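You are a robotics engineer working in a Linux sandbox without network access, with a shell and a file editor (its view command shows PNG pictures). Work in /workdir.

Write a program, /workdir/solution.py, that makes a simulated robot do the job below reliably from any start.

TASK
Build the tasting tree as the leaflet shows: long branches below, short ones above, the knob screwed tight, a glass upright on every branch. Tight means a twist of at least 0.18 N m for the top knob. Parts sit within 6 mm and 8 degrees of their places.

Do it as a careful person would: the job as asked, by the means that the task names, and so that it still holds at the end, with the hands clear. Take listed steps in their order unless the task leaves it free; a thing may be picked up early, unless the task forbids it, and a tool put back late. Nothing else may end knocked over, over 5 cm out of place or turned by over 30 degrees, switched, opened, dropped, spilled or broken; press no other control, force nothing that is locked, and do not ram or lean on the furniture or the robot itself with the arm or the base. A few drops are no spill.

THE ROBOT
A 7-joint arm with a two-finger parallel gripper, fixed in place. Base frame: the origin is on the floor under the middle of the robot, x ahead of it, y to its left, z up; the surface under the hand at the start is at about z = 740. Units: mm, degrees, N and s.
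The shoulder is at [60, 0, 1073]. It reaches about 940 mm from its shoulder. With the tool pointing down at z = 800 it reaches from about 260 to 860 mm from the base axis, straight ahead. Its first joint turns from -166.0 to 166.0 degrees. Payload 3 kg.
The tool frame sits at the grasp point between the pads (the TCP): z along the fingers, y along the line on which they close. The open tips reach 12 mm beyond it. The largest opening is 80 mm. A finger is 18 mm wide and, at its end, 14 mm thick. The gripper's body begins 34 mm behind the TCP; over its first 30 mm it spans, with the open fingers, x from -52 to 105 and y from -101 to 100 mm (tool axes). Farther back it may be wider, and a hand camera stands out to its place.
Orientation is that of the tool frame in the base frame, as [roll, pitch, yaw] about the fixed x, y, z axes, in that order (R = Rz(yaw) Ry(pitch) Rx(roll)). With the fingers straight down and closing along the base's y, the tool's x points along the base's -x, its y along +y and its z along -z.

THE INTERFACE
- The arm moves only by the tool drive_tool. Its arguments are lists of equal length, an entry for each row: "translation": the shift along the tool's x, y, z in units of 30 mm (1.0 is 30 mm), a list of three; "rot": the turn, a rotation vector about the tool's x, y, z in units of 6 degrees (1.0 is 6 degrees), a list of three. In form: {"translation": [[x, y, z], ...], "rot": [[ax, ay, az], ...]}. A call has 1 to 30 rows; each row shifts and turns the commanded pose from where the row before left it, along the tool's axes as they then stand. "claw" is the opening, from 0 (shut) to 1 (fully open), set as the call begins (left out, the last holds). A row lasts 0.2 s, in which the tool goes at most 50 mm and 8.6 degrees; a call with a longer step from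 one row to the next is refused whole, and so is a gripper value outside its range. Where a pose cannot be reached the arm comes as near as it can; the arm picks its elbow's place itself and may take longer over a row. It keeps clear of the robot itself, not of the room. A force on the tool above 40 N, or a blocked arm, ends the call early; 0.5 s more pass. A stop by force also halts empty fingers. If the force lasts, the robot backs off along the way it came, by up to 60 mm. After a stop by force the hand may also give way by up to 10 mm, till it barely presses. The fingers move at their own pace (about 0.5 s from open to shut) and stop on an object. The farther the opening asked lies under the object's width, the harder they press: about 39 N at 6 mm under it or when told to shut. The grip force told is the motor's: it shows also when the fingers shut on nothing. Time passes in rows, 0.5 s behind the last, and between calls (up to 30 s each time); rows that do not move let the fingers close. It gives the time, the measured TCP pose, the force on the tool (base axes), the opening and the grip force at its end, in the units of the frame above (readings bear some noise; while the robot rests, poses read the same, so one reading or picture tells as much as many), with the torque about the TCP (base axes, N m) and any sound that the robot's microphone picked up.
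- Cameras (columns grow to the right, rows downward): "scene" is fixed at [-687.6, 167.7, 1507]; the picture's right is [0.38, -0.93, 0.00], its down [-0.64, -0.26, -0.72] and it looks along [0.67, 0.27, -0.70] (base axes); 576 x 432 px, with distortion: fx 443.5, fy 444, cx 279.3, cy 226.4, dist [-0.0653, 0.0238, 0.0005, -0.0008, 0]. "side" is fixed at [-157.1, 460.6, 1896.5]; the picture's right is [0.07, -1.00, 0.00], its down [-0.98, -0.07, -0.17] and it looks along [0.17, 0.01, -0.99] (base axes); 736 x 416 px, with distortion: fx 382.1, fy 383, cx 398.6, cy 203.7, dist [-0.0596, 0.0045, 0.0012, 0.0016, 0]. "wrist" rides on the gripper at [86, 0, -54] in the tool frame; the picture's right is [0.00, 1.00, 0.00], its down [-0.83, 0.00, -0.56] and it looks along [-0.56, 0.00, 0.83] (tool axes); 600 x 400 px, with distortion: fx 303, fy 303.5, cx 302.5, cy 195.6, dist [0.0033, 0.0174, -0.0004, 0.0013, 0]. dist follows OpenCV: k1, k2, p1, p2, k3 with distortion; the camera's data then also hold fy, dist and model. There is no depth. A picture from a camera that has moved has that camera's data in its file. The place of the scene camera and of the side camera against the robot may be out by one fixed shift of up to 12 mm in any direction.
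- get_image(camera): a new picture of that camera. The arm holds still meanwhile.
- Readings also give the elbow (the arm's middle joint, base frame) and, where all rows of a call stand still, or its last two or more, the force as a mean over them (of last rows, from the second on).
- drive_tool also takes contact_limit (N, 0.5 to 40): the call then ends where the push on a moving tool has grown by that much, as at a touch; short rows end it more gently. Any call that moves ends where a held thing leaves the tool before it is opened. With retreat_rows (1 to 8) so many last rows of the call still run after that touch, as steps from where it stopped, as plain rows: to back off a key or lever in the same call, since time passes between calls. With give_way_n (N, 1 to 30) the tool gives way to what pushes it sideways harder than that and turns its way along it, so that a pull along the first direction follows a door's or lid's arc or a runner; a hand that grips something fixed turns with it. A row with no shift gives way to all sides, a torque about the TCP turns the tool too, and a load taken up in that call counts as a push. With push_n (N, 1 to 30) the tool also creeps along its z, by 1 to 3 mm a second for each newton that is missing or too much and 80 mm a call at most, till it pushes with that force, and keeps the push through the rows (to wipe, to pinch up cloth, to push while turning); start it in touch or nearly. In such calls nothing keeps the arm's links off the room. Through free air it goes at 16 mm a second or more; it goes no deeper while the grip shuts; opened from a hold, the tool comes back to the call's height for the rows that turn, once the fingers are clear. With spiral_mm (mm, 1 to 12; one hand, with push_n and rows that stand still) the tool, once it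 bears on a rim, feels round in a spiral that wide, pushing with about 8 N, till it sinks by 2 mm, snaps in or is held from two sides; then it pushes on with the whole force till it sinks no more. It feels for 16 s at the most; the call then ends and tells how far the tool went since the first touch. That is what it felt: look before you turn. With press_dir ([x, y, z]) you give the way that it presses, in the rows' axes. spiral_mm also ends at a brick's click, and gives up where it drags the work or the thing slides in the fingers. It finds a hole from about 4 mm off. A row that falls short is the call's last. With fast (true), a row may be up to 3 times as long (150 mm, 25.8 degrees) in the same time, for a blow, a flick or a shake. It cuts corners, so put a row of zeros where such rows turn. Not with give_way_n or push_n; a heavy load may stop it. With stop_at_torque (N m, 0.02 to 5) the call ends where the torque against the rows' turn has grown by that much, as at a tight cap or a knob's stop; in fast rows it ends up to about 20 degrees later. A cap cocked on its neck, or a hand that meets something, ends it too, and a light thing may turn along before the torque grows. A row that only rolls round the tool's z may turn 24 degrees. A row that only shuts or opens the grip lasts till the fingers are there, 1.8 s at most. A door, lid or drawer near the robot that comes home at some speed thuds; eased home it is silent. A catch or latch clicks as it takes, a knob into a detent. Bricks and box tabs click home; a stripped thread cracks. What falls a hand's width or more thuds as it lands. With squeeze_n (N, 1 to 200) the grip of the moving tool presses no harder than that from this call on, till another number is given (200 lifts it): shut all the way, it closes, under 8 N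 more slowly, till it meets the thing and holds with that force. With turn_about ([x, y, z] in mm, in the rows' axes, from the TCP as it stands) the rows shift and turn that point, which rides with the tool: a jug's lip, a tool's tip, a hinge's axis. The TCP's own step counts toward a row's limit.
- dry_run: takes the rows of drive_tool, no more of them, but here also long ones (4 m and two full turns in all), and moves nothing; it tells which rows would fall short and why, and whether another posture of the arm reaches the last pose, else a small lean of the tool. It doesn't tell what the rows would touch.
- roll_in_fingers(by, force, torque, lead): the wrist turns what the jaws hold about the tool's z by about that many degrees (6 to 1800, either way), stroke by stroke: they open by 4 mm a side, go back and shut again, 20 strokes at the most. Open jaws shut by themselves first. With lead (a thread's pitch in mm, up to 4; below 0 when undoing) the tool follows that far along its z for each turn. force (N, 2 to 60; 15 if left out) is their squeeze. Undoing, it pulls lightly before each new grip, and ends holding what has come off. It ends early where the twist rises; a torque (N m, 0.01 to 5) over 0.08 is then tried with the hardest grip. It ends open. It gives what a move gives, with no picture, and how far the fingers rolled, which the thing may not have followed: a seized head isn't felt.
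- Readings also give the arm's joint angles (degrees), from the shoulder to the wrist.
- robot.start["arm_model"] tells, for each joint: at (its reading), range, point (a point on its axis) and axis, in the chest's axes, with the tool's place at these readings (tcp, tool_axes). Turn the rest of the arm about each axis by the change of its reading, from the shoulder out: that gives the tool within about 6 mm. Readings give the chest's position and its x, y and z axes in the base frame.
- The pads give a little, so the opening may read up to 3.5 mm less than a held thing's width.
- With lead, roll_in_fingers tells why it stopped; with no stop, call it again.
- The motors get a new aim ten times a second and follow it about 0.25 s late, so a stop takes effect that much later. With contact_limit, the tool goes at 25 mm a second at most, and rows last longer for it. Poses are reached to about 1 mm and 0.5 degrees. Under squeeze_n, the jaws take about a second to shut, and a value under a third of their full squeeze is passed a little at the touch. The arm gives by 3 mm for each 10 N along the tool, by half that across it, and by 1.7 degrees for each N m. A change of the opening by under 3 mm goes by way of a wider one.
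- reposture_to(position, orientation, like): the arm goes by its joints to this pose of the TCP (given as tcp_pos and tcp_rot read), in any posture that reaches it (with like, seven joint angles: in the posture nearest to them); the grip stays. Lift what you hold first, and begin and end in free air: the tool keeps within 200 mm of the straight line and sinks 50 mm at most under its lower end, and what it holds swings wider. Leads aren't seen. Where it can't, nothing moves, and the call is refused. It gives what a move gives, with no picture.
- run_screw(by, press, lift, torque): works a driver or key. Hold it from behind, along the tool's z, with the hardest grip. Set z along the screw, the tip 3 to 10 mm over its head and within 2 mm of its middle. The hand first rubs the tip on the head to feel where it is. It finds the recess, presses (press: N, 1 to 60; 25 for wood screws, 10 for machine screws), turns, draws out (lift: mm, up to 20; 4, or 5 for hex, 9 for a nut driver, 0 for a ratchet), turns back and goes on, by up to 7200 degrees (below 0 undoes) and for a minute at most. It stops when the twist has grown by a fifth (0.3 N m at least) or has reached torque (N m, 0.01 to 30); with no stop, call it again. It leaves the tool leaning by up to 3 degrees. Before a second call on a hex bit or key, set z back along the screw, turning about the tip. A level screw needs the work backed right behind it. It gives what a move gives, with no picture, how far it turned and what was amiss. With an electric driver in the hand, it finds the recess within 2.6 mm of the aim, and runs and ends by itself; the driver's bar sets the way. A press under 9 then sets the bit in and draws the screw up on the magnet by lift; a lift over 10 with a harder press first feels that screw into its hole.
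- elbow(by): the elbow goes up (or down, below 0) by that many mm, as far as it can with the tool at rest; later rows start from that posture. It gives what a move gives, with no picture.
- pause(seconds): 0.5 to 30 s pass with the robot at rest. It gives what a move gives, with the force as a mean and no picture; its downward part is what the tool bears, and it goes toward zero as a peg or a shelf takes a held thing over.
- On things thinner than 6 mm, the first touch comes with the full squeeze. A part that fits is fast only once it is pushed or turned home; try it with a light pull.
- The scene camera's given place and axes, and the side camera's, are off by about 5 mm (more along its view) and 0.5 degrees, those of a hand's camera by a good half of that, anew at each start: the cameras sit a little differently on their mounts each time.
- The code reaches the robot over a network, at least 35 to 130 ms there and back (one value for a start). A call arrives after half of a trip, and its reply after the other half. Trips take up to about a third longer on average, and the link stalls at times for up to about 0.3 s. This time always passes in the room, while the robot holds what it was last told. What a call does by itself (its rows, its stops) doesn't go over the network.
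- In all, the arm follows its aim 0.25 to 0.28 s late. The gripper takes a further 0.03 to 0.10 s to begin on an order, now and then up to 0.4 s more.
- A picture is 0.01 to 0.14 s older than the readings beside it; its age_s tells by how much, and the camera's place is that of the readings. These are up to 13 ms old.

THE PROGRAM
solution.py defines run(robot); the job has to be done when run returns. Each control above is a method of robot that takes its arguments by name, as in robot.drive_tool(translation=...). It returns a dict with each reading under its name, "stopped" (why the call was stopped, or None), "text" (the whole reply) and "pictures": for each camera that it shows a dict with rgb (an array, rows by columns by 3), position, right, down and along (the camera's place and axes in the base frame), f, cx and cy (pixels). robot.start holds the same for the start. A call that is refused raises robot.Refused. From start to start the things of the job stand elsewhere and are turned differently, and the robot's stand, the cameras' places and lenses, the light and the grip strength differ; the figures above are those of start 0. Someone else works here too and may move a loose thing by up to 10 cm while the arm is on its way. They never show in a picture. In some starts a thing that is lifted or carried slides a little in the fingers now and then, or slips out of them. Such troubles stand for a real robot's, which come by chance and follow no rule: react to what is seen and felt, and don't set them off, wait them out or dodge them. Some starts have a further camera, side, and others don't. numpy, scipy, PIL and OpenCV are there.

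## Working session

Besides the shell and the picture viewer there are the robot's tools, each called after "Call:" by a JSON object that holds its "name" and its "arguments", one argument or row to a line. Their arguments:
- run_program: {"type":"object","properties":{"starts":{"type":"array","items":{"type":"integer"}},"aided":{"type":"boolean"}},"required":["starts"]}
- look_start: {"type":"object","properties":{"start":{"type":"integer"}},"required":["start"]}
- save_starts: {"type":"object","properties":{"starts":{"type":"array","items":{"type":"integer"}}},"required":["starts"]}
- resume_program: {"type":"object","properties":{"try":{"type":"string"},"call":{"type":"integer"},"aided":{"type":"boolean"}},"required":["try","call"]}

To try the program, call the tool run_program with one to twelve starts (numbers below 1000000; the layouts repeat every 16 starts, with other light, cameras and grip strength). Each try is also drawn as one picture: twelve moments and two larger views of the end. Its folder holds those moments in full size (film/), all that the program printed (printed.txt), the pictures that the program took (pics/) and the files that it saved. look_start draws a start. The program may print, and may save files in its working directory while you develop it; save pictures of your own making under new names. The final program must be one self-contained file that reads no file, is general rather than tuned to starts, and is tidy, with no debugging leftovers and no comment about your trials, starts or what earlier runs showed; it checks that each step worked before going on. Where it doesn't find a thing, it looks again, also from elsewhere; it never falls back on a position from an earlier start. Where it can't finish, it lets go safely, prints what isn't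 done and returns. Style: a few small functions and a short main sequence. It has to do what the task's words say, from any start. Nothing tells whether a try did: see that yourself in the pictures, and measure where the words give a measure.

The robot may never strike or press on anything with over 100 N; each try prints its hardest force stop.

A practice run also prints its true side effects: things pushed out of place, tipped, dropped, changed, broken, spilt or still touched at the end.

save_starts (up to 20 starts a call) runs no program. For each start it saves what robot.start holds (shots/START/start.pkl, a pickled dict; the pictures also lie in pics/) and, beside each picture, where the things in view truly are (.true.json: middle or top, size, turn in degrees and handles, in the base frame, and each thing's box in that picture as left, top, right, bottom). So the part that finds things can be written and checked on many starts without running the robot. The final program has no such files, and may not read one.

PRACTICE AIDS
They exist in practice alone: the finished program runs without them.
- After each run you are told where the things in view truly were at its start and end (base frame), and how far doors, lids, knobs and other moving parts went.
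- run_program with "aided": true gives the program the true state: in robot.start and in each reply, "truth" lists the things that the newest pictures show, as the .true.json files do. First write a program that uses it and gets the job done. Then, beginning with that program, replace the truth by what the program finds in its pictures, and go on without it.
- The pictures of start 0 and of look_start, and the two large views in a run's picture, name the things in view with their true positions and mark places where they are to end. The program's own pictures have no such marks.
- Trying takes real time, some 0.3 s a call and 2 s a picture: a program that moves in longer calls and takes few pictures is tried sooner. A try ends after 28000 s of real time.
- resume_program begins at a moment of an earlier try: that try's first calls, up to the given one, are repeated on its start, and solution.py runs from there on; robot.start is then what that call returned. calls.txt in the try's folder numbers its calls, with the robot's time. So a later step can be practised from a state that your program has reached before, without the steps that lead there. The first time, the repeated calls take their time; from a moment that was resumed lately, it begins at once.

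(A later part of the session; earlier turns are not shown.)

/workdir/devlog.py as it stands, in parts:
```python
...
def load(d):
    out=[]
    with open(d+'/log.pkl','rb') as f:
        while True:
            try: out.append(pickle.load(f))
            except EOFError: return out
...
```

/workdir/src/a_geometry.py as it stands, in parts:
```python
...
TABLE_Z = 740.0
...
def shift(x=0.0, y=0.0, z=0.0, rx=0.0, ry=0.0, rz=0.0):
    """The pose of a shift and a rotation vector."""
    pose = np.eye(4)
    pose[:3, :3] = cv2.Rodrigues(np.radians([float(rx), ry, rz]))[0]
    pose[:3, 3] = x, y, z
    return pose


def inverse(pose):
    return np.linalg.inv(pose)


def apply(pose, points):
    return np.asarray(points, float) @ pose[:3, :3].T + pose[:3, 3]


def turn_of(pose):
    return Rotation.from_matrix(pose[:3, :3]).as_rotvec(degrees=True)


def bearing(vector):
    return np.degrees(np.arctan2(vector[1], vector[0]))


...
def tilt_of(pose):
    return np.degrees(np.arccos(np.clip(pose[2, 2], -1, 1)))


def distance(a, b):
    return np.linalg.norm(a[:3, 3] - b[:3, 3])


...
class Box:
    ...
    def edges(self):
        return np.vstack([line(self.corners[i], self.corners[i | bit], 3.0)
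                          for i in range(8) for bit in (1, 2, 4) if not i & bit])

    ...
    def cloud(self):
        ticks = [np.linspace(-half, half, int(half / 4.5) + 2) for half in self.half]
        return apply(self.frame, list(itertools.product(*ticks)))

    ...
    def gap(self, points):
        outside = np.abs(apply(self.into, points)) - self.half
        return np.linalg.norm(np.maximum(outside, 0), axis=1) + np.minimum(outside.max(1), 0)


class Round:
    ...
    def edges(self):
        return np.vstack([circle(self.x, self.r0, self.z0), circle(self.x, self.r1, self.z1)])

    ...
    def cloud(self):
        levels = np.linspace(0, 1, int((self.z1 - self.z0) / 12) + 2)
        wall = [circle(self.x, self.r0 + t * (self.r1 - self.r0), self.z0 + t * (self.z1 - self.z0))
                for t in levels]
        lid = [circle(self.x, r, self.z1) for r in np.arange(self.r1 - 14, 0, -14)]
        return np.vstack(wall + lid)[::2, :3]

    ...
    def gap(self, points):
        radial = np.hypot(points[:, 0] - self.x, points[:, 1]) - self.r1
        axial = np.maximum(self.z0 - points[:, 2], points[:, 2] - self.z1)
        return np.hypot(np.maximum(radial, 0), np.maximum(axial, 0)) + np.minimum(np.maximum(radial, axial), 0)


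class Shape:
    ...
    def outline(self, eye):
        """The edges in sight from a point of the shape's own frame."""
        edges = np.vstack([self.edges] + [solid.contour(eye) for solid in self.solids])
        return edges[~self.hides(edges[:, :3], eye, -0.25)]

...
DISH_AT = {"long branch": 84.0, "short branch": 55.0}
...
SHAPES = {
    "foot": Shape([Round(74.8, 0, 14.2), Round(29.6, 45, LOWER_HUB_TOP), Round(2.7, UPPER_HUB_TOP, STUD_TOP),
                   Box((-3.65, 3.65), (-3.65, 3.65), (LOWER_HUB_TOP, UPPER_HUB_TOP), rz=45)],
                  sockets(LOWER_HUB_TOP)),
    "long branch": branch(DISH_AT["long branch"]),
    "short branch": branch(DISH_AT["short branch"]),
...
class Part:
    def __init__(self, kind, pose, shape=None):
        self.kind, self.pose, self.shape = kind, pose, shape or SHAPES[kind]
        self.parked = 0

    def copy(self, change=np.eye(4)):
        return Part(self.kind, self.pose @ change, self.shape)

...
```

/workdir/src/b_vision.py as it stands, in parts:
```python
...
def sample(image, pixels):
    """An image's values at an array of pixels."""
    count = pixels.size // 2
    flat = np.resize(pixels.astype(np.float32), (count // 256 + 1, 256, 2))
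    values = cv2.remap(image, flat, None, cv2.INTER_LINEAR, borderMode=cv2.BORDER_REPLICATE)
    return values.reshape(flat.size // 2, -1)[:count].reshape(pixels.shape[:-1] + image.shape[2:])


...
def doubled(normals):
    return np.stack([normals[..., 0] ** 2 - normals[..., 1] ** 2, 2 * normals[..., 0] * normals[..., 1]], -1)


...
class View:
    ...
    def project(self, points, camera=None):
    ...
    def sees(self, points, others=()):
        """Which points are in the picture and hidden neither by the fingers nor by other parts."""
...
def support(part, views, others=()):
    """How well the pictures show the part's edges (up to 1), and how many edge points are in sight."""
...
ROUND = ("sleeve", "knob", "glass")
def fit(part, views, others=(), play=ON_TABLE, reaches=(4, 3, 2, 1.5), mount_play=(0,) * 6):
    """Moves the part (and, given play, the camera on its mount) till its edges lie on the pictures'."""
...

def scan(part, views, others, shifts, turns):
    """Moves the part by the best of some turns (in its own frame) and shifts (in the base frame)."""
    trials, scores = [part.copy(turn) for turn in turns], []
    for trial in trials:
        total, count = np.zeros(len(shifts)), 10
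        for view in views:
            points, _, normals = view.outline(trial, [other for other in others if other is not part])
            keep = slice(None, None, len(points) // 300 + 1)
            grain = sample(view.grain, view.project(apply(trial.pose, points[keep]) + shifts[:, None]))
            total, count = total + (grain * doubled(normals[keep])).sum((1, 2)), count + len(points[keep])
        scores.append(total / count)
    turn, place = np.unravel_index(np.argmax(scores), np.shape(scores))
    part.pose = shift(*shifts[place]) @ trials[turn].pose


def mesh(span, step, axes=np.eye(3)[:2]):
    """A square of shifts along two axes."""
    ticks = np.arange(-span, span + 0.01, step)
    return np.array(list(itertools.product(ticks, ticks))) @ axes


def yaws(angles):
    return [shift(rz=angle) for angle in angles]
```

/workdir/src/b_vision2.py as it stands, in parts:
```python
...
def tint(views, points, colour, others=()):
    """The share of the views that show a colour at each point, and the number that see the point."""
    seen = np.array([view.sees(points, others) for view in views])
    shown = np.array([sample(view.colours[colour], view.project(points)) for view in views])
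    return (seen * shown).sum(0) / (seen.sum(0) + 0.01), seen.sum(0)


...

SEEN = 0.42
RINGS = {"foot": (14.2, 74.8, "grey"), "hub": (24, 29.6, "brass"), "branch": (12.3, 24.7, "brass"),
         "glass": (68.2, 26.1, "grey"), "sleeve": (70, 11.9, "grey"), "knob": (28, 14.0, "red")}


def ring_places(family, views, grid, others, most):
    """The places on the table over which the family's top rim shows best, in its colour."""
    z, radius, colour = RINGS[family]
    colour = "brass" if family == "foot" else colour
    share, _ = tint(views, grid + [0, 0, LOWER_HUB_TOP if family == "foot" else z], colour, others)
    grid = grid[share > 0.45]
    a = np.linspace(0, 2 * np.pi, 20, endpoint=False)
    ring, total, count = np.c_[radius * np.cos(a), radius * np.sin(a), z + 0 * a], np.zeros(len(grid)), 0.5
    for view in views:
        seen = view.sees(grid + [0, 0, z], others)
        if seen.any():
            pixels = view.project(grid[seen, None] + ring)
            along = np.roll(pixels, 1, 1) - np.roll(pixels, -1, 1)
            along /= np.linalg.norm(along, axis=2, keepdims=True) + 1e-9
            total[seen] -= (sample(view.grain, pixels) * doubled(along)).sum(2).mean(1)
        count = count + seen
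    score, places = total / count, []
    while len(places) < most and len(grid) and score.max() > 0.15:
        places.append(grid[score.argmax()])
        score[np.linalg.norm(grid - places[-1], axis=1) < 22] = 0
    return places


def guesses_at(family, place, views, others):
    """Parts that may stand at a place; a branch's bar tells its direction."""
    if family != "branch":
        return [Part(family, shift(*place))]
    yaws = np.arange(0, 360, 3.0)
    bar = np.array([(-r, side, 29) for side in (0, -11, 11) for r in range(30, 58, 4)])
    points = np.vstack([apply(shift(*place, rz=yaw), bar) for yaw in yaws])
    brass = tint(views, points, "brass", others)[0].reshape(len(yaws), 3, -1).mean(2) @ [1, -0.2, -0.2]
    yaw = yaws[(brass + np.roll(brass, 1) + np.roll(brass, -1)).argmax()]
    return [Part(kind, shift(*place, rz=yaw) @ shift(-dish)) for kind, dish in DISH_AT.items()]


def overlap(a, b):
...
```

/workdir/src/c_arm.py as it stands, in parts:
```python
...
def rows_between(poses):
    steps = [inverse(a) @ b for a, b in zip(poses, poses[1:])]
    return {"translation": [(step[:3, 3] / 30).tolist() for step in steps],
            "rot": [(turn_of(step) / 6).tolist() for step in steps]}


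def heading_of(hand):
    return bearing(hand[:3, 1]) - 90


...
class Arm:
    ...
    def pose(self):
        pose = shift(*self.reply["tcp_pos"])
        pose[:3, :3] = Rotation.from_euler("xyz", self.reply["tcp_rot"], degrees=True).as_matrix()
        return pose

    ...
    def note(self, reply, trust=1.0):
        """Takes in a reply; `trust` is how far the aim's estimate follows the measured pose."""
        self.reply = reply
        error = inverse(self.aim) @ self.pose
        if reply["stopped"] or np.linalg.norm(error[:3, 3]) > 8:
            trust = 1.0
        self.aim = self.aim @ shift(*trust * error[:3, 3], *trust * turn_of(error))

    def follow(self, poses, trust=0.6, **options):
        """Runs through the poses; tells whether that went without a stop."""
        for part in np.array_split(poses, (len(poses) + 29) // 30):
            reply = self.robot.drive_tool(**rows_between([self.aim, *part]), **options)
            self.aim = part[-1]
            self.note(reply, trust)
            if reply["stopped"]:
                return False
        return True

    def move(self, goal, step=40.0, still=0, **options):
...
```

```bash
cd /workdir; cp -r src src_old1; python - <<'E'
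import re
def sub(f,a,b,n=1):
    s=open(f).read();assert a in s,(f,a);open(f,'w').write(s.replace(a,b,n))
sub('src/a_geometry.py','''        self.parked = 0
''','''        self.score, self.parked, self.fallen = 0.0, 0, False
''')
sub('src/b_vision.py','''def scan(part, views, others, shifts, turns):
    """Moves the part by the best of some turns (in its own frame) and shifts (in the base frame)."""
    trials, scores = [part.copy(turn) for turn in turns], []
    for trial in trials:
        total, count = np.zeros(len(shifts)), 10
        for view in views:
            points, _, normals = view.outline(trial, [other for other in others if other is not part])
            keep = slice(None, None, len(points) // 300 + 1)
            grain = sample(view.grain, view.project(apply(trial.pose, points[keep]) + shifts[:, None]))
            total, count = total + (grain * doubled(normals[keep])).sum((1, 2)), count + len(points[keep])
''','''def scan(part, views, others, shifts, turns, blur=0.1):
    """Moves the part by the best of some turns (in its own frame) and shifts (in the base frame)."""
    trials, scores = [part.copy(turn) for turn in turns], []
    grains = [cv2.GaussianBlur(view.grain, (0, 0), blur) for view in views]
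    for trial in trials:
        total, count = np.zeros(len(shifts)), 10
        for view, grain in zip(views, grains):
            points, _, normals = view.outline(trial, [other for other in others if other is not part])
            keep = slice(None, None, len(points) // (300 if blur < 1 else 50) + 1)
            if len(points):
                seen = sample(grain, view.project(apply(trial.pose, points[keep]) + shifts[:, None]))
                total, count = total + (seen * doubled(normals[keep])).sum((1, 2)), count + len(points[keep])
''')
sub('src/b_vision.py','''    """A square of shifts along two axes."""
    ticks = np.arange(-span, span + 0.01, step)
    return np.array(list(itertools.product(ticks, ticks))) @ axes''','''    """A square or cube of shifts along some axes."""
    ticks = np.arange(-span, span + 0.01, step)
    return np.array(list(itertools.product(ticks, repeat=len(axes)))) @ axes''')
s=open('src/b_vision2.py').read()
i=s.index('SEEN = 0.42')
s=s[:i]+'''SEEN = 0.42
RINGS = {"foot": (14.2, 74.8, "grey"), "hub": (24, 29.6, "brass"), "branch": (12.3, 24.7, "brass"),
         "glass": (68.2, 26.1, "grey"), "sleeve": (70, 11.9, "grey"), "knob": (30, 13.8, "red")}


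def ring_places(family, views, grid, others, most):
    """The places on the table over which the family's top rim shows best, in its colour."""
    z, radius, colour = RINGS[family]
    if family == "foot":
        grid = grid[tint(views, grid + [0, 0, z], "green", others)[0] < 0.3]
    else:
        grid = grid[tint(views, grid + [0, 0, z], colour, others)[0] > 0.45]
    a = np.linspace(0, 2 * np.pi, 20, endpoint=False)
    ring, total, count = np.c_[radius * np.cos(a), radius * np.sin(a), z + 0 * a], np.zeros(len(grid)), 0.5
    for view in views:
        seen = view.sees(grid + [0, 0, z], others)
        if seen.any():
            pixels = view.project(grid[seen, None] + ring)
            along = np.roll(pixels, 1, 1) - np.roll(pixels, -1, 1)
            along /= np.linalg.norm(along, axis=2, keepdims=True) + 1e-9
            total[seen] -= (sample(view.grain, pixels) * doubled(along)).sum(2).mean(1)
        count = count + seen
    score, places = total / count, []
    while len(places) < most and len(grid) and score.max() > 0.15:
        places.append(grid[score.argmax()])
        score[np.linalg.norm(grid - places[-1], axis=1) < 22] = 0
    return places


def guesses_at(family, place, views, others):
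    """Parts that may stand at a place; a branch's bar tells its direction."""
    if family != "branch":
        return [Part(family, shift(*place))]
    angles = np.arange(0, 360, 3.0)
    bar = np.array([(-r, side, 29) for side in (0, -11, 11) for r in range(30, 58, 4)])
    points = np.vstack([apply(shift(*place, rz=angle), bar) for angle in angles])
    brass = tint(views, points, "brass", others)[0].reshape(len(angles), 3, -1).mean(2) @ [1, -0.2, -0.2]
    yaw = angles[(brass + np.roll(brass, 1) + np.roll(brass, -1)).argmax()]
    return [Part(kind, shift(*place, rz=yaw) @ shift(-dish)) for kind, dish in DISH_AT.items()]


def best_seen(parts, views, others):
    """Scores some guesses, and gives the one that explains most of the pictures' edges."""
    def merit(part):
        part.score, count = support(part, views, others)
        return (part.score - 0.3) * count
    return max(parts, key=merit)


def overlap(a, b):
    return distance(a.pose, b.pose) < 250 and b.shape.gap(apply(inverse(b.pose) @ a.pose, a.shape.cloud)).min() < -1


def find_foot(known, views, grid, others):
    """The foot with what is known to be on it, wherever it stands, or None."""
    guesses = [Part("foot", shift(*place, rz=bearing(known.pose[:3, 0])), known.shape)
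               for place in ring_places("foot", views, grid, others, 3)]
    for guess in guesses:
        scan(guess, views, others, mesh(1.5, 1.5), yaws(range(-45, 45, 3)))
        fit(guess, views, others)
        guess.score = support(guess, views, others)[0]
    return max((guess for guess in guesses if guess.score > SEEN), key=lambda guess: guess.score, default=None)


def find_parts(wanted, views, grid, others):
    """Up to the wanted numbers of parts that stand on the grid besides the others, best seen first."""
    found, parts = [], []
    for family in sorted({kind.split()[-1] for kind in wanted}):
        for place in ring_places(family, views, grid, others, 14 if family in ("branch", "glass") else 3):
            guesses = guesses_at(family, place, views, others)
            for guess in guesses:
                if family == "hub":
                    scan(guess, views, others, mesh(1.5, 1.5), yaws(range(0, 90, 6)))
                fit(guess, views, others)
            found.append(best_seen(guesses, views, others))
    for part in sorted(found, key=lambda part: -part.score):
        if (part.score > SEEN and sum(other.kind == part.kind for other in parts) < wanted[part.kind]
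                and not any(overlap(part, other) for other in parts + others)):
            parts.append(part)
    return parts


def strange_spots(views, points, others):
    """The middles of the largest clumps of points that show as neither bare table nor a known part."""
    points = points[tint(views, points, "green")[0] < 0.3]
    green, count, spots = np.zeros(len(points)), 0, []
    for view in views:
        eye = view.camera[:3, 3]
        free = view.sees(eye + (points - eye) * (TABLE_Z - eye[2]) / (points[:, 2:] - eye[2]), others)
        green, count = green + free * sample(view.colours["green"], view.project(points)), count + free
    points = points[(count > 2) & (green < 0.15 * count)]
    while len(spots) < 3 and len(points) > 8:
        densest = points[KDTree(points).query_ball_point(points, 20, return_length=True).argmax()]
        spots.append(points[np.linalg.norm(points - densest, axis=1) < 45].mean(0))
        points = points[np.linalg.norm(points - densest, axis=1) > 70]
    return spots


def attitudes(kind):
    """The ways in which a fallen part may be turned: round ones may lie, flat ones only lean."""
    tilts = [shift(rz=heading) @ shift(ry=tilt) @ shift(rz=-heading)
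             for tilt in np.arange(0, 100 if kind in ROUND else 40, 11.25)
             for heading in np.linspace(0, 360, 1 + int(32 * np.sin(np.radians(tilt))), endpoint=False)]
    return [tilt @ yaw for tilt in tilts for yaw in yaws(range(0, 360, 12) if kind in DISH_AT else [0])]


def find_fallen(kind, spot, views, others):
    """The pose near a spot, however tilted, in which close pictures show a part best."""
    turns, guesses = attitudes(kind), []
    middle = shift(*-SHAPES[kind].cloud.mean(0))
    for first in range(7):
        guess = Part(kind, shift(*spot))
        scan(guess, views, [], mesh(20, 4, np.eye(3)), [turn @ middle for turn in turns[first::7]], blur=2.5)
        fit(guess, views, others, (10,) * 6, reaches=(10, 8, 6, 4, 3))
        if kind == "hub":
            scan(guess, views, others, mesh(0, 1), yaws(range(0, 90, 3)))
        fit(guess, views, others, (3,) * 6)
        guesses.append(guess)
    part = best_seen(guesses, views, others)
    if kind in ROUND:
        part.pose = shift(*part.at, rz=bearing(part.pose[:3, 2])) @ shift(ry=tilt_of(part.pose))
    part.fallen = True
    return part
'''
open('src/b_vision2.py','w').write(s)

sub('src/c_arm.py','''def heading_of(hand):''','''def in_rows(poses):
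    """The poses after the first, with more between them wherever a step is too long for a row."""
    rows = []
    for a, b in zip(poses, poses[1:]):
        step = np.r_[(inverse(a) @ b)[:3, 3], turn_of(inverse(a) @ b)]
        count = 1 + int(max(np.linalg.norm(step[:3]) / 49, np.linalg.norm(step[3:]) / 8.5))
        rows += [a @ shift(*step * k / count) for k in range(1, count + 1)]
    return rows


def heading_of(hand):''')
sub('src/c_arm.py','''        """Runs through the poses; tells whether that went without a stop."""
        for part in np.array_split(poses, (len(poses) + 29) // 30):
            reply = self.robot.drive_tool(**rows_between([self.aim, *part]), **options)
            self.aim = part[-1]
            self.note(reply, trust)
            if reply["stopped"]:
                return False
        return True
''','''        """Runs through the poses; tells whether the hand got to the last without a stop."""
        while poses:
            poses = in_rows([self.aim] + poses)
            count = -(-len(poses) // ((len(poses) + 29) // 30))
            part, poses = poses[:count], poses[count:]
            reply = self.robot.drive_tool(**rows_between([self.aim] + part), **options)
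            self.aim = part[-1]
            self.note(reply, trust)
            if reply["stopped"] or distance(self.pose, part[-1]) > 12:
                return False
        return True
''')
E
python - <<'E'
import sys;sys.path.insert(0,'/workdir')
import devlog,pickle,glob
for s in range(16):
    with open(f'/workdir/runs/00{7 if s<8 else 8}_start{s}/log.pkl','rb') as f: r=pickle.load(f)[2]
    P=pickle.load(open(f'/workdir/v/parts{s}.pkl','rb')) if s else None
    print(s,r['chest position'],r['tcp_pos'],r['joint angles'], list(r['pictures']))
E
grep -n "parts{" *.py | head; ls shots
```

```text
0 [-0.0, -0.1, 1073.0] [348.5, 402.8, 1054.2] [54.4, -7.8, 0.0, 130.2, 0.0, 57.6, 54.4] ['scene', 'wrist', 'side']
1 [0.2, -0.1, 1072.9] [488.3, 204.4, 1021.5] [25.5, -8.9, 0.1, 136.6, 0.0, 52.3, 25.6] ['scene', 'wrist', 'side']
2 [-0.1, 0.0, 1073.1] [377.8, 304.3, 1044.2] [43.5, -16.7, 0.2, 141.0, 0.1, 55.7, 43.7] ['scene', 'wrist', 'side']
3 [0.1, 0.0, 1072.9] [224.0, 391.8, 1015.0] [67.3, -17.0, 0.1, 146.0, 0.0, 51.1, 67.3] ['scene', 'wrist', 'side']
4 [-0.0, 0.0, 1073.1] [181.9, 434.6, 1030.3] [73.8, -13.6, 0.5, 140.2, 0.2, 53.4, 74.3] ['scene', 'wrist', 'side']
5 [-0.1, 0.0, 1073.0] [270.7, 471.6, 993.5] [65.3, 0.2, 0.6, 130.5, 0.0, 49.3, 65.9] ['scene', 'wrist', 'side']
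6 [-0.1, -0.0, 1073.0] [396.3, 119.0, 1058.1] [20.4, -33.6, -0.8, 153.0, -0.5, 60.6, 20.0] ['scene', 'wrist', 'side']
7 [-0.1, -0.1, 1073.0] [172.6, 394.2, 1029.6] [73.6, -21.0, 0.5, 147.3, 0.2, 53.7, 73.9] ['scene', 'wrist', 'side']
8 [-0.0, 0.2, 1072.9] [-22.0, 558.3, 1022.5] [109.2, 5.8, -11.0, 118.9, 1.4, 55.4, 97.4] ['scene', 'wrist', 'side']
9 [-0.1, -0.1, 1073.1] [179.6, 409.3, 1078.3] [72.5, -21.3, 1.1, 140.0, 0.5, 61.3, 73.4] ['scene', 'wrist', 'side']
10 [-0.0, -0.0, 1072.9] [373.6, 416.4, 1043.2] [52.3, -2.7, 0.7, 126.1, 0.0, 56.6, 53.0] ['scene', 'wrist', 'side']
11 [0.0, -0.2, 1073.1] [405.0, -172.7, 1004.2] [-2.1, -25.4, -24.8, 153.1, -13.4, 51.0, -16.2] ['scene', 'wrist', 'side']
12 [-0.1, 0.0, 1073.2] [195.8, 374.4, 1031.5] [68.7, -23.4, 1.4, 149.1, 0.7, 54.3, 69.6] ['scene', 'wrist', 'side']
13 [0.1, -0.2, 1072.9] [127.8, 506.8, 1096.8] [75.4, -7.3, 6.7, 123.1, 1.0, 64.2, 81.7] ['scene', 'wrist', 'side']
14 [-0.1, 0.1, 1073.0] [-66.9, 409.3, 1063.4] [76.9, -22.9, 28.6, 140.9, 12.4, 60.1, 97.2] ['scene', 'wrist', 'side']
15 [-0.1, -0.1, 1073.0] [20.9, 524.9, 1065.0] [76.9, -3.4, 17.2, 123.3, 1.1, 59.9, 93.4] ['scene', 'wrist', 'side']
t2.py:9:    P=[Part(k,p) for k,p,sc in pickle.load(open(f'v/parts{s}.pkl','rb')) if sc>.5]
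0
1
10
11
12
13
14
15
2
3
4
5
6
7
8
9
```

Call:
{"name": "save_starts", "arguments": {
  "starts": [16,17,35,52,101,230,1003,4007,20010,333333,777777,912349]
}}

```text
shots/16: start.pkl, pics/000_scene.true.json, pics/000_wrist.true.json, pics/000_side.true.json
shots/17: start.pkl, pics/000_scene.true.json, pics/000_wrist.true.json, pics/000_side.true.json
shots/35: start.pkl, pics/000_scene.true.json, pics/000_wrist.true.json, pics/000_side.true.json
shots/52: start.pkl, pics/000_scene.true.json, pics/000_wrist.true.json, pics/000_side.true.json
shots/101: start.pkl, pics/000_scene.true.json, pics/000_wrist.true.json, pics/000_side.true.json
shots/230: start.pkl, pics/000_scene.true.json, pics/000_wrist.true.json, pics/000_side.true.json
shots/1003: start.pkl, pics/000_scene.true.json, pics/000_wrist.true.json, pics/000_side.true.json
shots/4007: start.pkl, pics/000_scene.true.json, pics/000_wrist.true.json, pics/000_side.true.json
shots/20010: start.pkl, pics/000_scene.true.json, pics/000_wrist.true.json, pics/000_side.true.json
shots/333333: start.pkl, pics/000_scene.true.json, pics/000_wrist.true.json, pics/000_side.true.json
shots/777777: start.pkl, pics/000_scene.true.json, pics/000_wrist.true.json, pics/000_side.true.json
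shots/912349: start.pkl, pics/000_scene.true.json, pics/000_wrist.true.json, pics/000_side.true.json
```

```bash
cd /workdir; cat t2.py; python - <<'E'
import pickle,glob,json,numpy as np
for s in [0,1,3,4,5,6,7,10,11,13,16, 17, 35, 52, 101, 230, 1003, 4007, 20010, 333333, 777777, 912349]:
    try: r=pickle.load(open(f'shots/{s}/start.pkl','rb'))
    except Exception as e: print(s,e);continue
    w=r['pictures']['wrist']
    T=[t for f in glob.glob(f'shots/{s}/pics/*.true.json') for t in (lambda j: j if isinstance(j,list) else j.get('things',[]))(json.load(open(f)))]
    print(s,s%16,r['chest position'],r['tcp_pos'],{k:(v['rgb'].shape[:2],round(v['f']),v.get('model')) for k,v in r['pictures'].items()},[t['centre'] for t in T if t['name']=='tree foot'][:1])
E
```

```text
from lib import *
for s in range(16):
    V,L=views_of(survey_dir(s),pickle.load(open(f'v/mount{s}.pkl','rb')))
    o=[]
    for v in (V[2],V[6],View(L[0][2]['pictures']['scene'])):
        l=np.log(cv2.blur(v.lens['rgb'].astype(np.float32),(3,3))+8);red=l[...,0]-l[...,1];y=l[...,1]-l[...,2]
        o.append(np.percentile(red,[2,10,30]))
    v=V[2];l=np.log(cv2.blur(v.lens['rgb'].astype(np.float32),(3,3))+8);red=l[...,0]-l[...,1]
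    P=[Part(k,p) for k,p,sc in pickle.load(open(f'v/parts{s}.pkl','rb')) if sc>.5]
    g=[np.median(sample(red,v.outline(p)[1].mean(0)[None]+np.random.randn(30,2)*3)) for p in P if p.kind=='glass' and len(v.outline(p)[1])>50]
    print(s,*o,'glass',np.round([min(g),max(g)],2),'finger',np.median(red[305:330,145:170]).round(2))
0 0 [-0.0, -0.1, 1073.0] [348.5, 402.8, 1054.2] {'scene': ((432, 576), 444, 'radial'), 'wrist': ((400, 600), 303, 'radial'), 'side': ((416, 736), 382, 'radial')} [[26.0, 573.0, 827.0]]
1 1 [0.2, -0.1, 1072.9] [488.3, 204.4, 1021.5] {'scene': ((432, 576), 434, 'radial'), 'wrist': ((400, 600), 303, 'radial'), 'side': ((416, 736), 500, 'radial')} [[101.0, 546.0, 827.0]]
3 3 [0.1, 0.0, 1072.9] [224.0, 391.8, 1015.0] {'scene': ((432, 576), 376, 'radial'), 'wrist': ((400, 600), 303, 'radial'), 'side': ((416, 736), 400, 'radial')} [[139.0, 613.0, 827.0]]
4 4 [-0.0, 0.0, 1073.1] [181.9, 434.6, 1030.3] {'scene': ((432, 576), 563, 'radial'), 'wrist': ((400, 600), 303, 'radial'), 'side': ((416, 736), 571, 'radial')} [[191.0, 512.0, 827.0]]
5 5 [-0.1, 0.0, 1073.0] [270.7, 471.6, 993.5] {'scene': ((432, 576), 463, 'radial'), 'wrist': ((400, 600), 303, 'radial'), 'side': ((416, 736), 566, 'radial')} [[151.0, 635.0, 827.0]]
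6 6 [-0.1, -0.0, 1073.0] [396.3, 119.0, 1058.1] {'scene': ((432, 576), 463, 'radial'), 'wrist': ((400, 600), 303, 'radial'), 'side': ((416, 736), 534, 'radial')} [[100.0, 503.0, 827.0]]
7 7 [-0.1, -0.1, 1073.0] [172.6, 394.2, 1029.6] {'scene': ((432, 576), 489, 'radial'), 'wrist': ((400, 600), 303, 'radial'), 'side': ((416, 736), 571, 'radial')} [[256.0, 616.0, 827.0]]
10 10 [-0.0, -0.0, 1072.9] [373.6, 416.4, 1043.2] {'scene': ((432, 576), 424, 'radial'), 'wrist': ((400, 600), 303, 'radial'), 'side': ((416, 736), 366, 'radial')} [[196.0, 616.0, 827.0]]
11 11 [0.0, -0.2, 1073.1] [405.0, -172.7, 1004.2] {'scene': ((432, 576), 366, 'radial'), 'wrist': ((400, 600), 303, 'radial'), 'side': ((416, 736), 527, 'radial')} [[481.0, 320.0, 827.0]]
13 13 [0.1, -0.2, 1072.9] [127.8, 506.8, 1096.8] {'scene': ((432, 576), 451, 'radial'), 'wrist': ((400, 600), 303, 'radial'), 'side': ((416, 736), 434, 'radial')} [[243.0, 600.0, 827.0]]
16 0 [0.1, -0.0, 1073.0] [109.4, 465.3, 1060.3] {'scene': ((432, 576), 546, 'radial'), 'wrist': ((400, 600), 303, 'radial'), 'side': ((416, 736), 571, 'radial')} [[25.0, 573.0, 827.0]]
17 1 [-0.1, 0.1, 1073.1] [442.3, 339.1, 992.7] {'scene': ((432, 576), 396, 'radial'), 'wrist': ((400, 600), 303, 'radial'), 'side': ((416, 736), 571, 'radial')} [[101.0, 546.0, 827.0]]
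35 3 [-0.0, 0.2, 1073.0] [458.1, 159.6, 992.1] {'scene': ((432, 576), 489, 'radial'), 'wrist': ((400, 600), 303, 'radial'), 'side': ((416, 736), 479, 'radial')} [[139.0, 613.0, 827.0]]
52 4 [-0.1, -0.1, 1072.9] [513.2, 203.9, 1060.2] {'scene': ((432, 576), 396, 'radial'), 'wrist': ((400, 600), 303, 'radial'), 'side': ((416, 736), 571, 'radial')} [[191.0, 512.0, 827.0]]
101 5 [-0.1, 0.1, 1073.0] [347.7, 136.9, 1052.2] {'scene': ((432, 576), 444, 'radial'), 'wrist': ((400, 600), 303, 'radial'), 'side': ((416, 736), 410, 'radial')} [[151.0, 635.0, 827.0]]
230 6 [-0.1, 0.1, 1072.9] [416.3, 127.9, 1029.3] {'scene': ((432, 576), 399, 'radial'), 'wrist': ((400, 600), 303, 'radial'), 'side': ((416, 736), 420, 'radial')} [[100.0, 503.0, 827.0]]
1003 11 [-0.1, 0.1, 1073.2] [434.2, -216.6, 1068.9] {'scene': ((432, 576), 340, 'radial'), 'wrist': ((400, 600), 303, 'radial'), 'side': ((416, 736), 350, 'radial')} [[481.0, 320.0, 827.0]]
4007 7 [-0.2, 0.0, 1073.0] [449.3, 308.6, 1053.4] {'scene': ((432, 576), 483, 'radial'), 'wrist': ((400, 600), 303, 'radial'), 'side': ((416, 736), 414, 'radial')} [[256.0, 616.0, 827.0]]
20010 10 [-0.2, 0.0, 1073.1] [-83.1, 478.3, 1095.0] {'scene': ((432, 576), 563, 'radial'), 'wrist': ((400, 600), 303, 'radial'), 'side': ((416, 736), 363, 'radial')} [[196.0, 616.0, 827.0]]
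333333 5 [0.2, -0.1, 1072.9] [394.3, 214.2, 1095.3] {'scene': ((432, 576), 450, 'radial'), 'wrist': ((400, 600), 303, 'radial'), 'side': ((416, 736), 571, 'radial')} [[151.0, 635.0, 827.0]]
777777 1 [-0.0, 0.1, 1073.1] [208.7, 409.0, 1055.6] {'scene': ((432, 576), 388, 'radial'), 'wrist': ((400, 600), 303, 'radial'), 'side': ((416, 736), 571, 'radial')} [[101.0, 546.0, 827.0]]
912349 13 [-0.1, 0.1, 1072.9] [397.6, 102.1, 1079.9] {'scene': ((432, 576), 418, 'radial'), 'wrist': ((400, 600), 303, 'radial'), 'side': ((416, 736), 450, 'radial')} [[243.0, 600.0, 827.0]]
```

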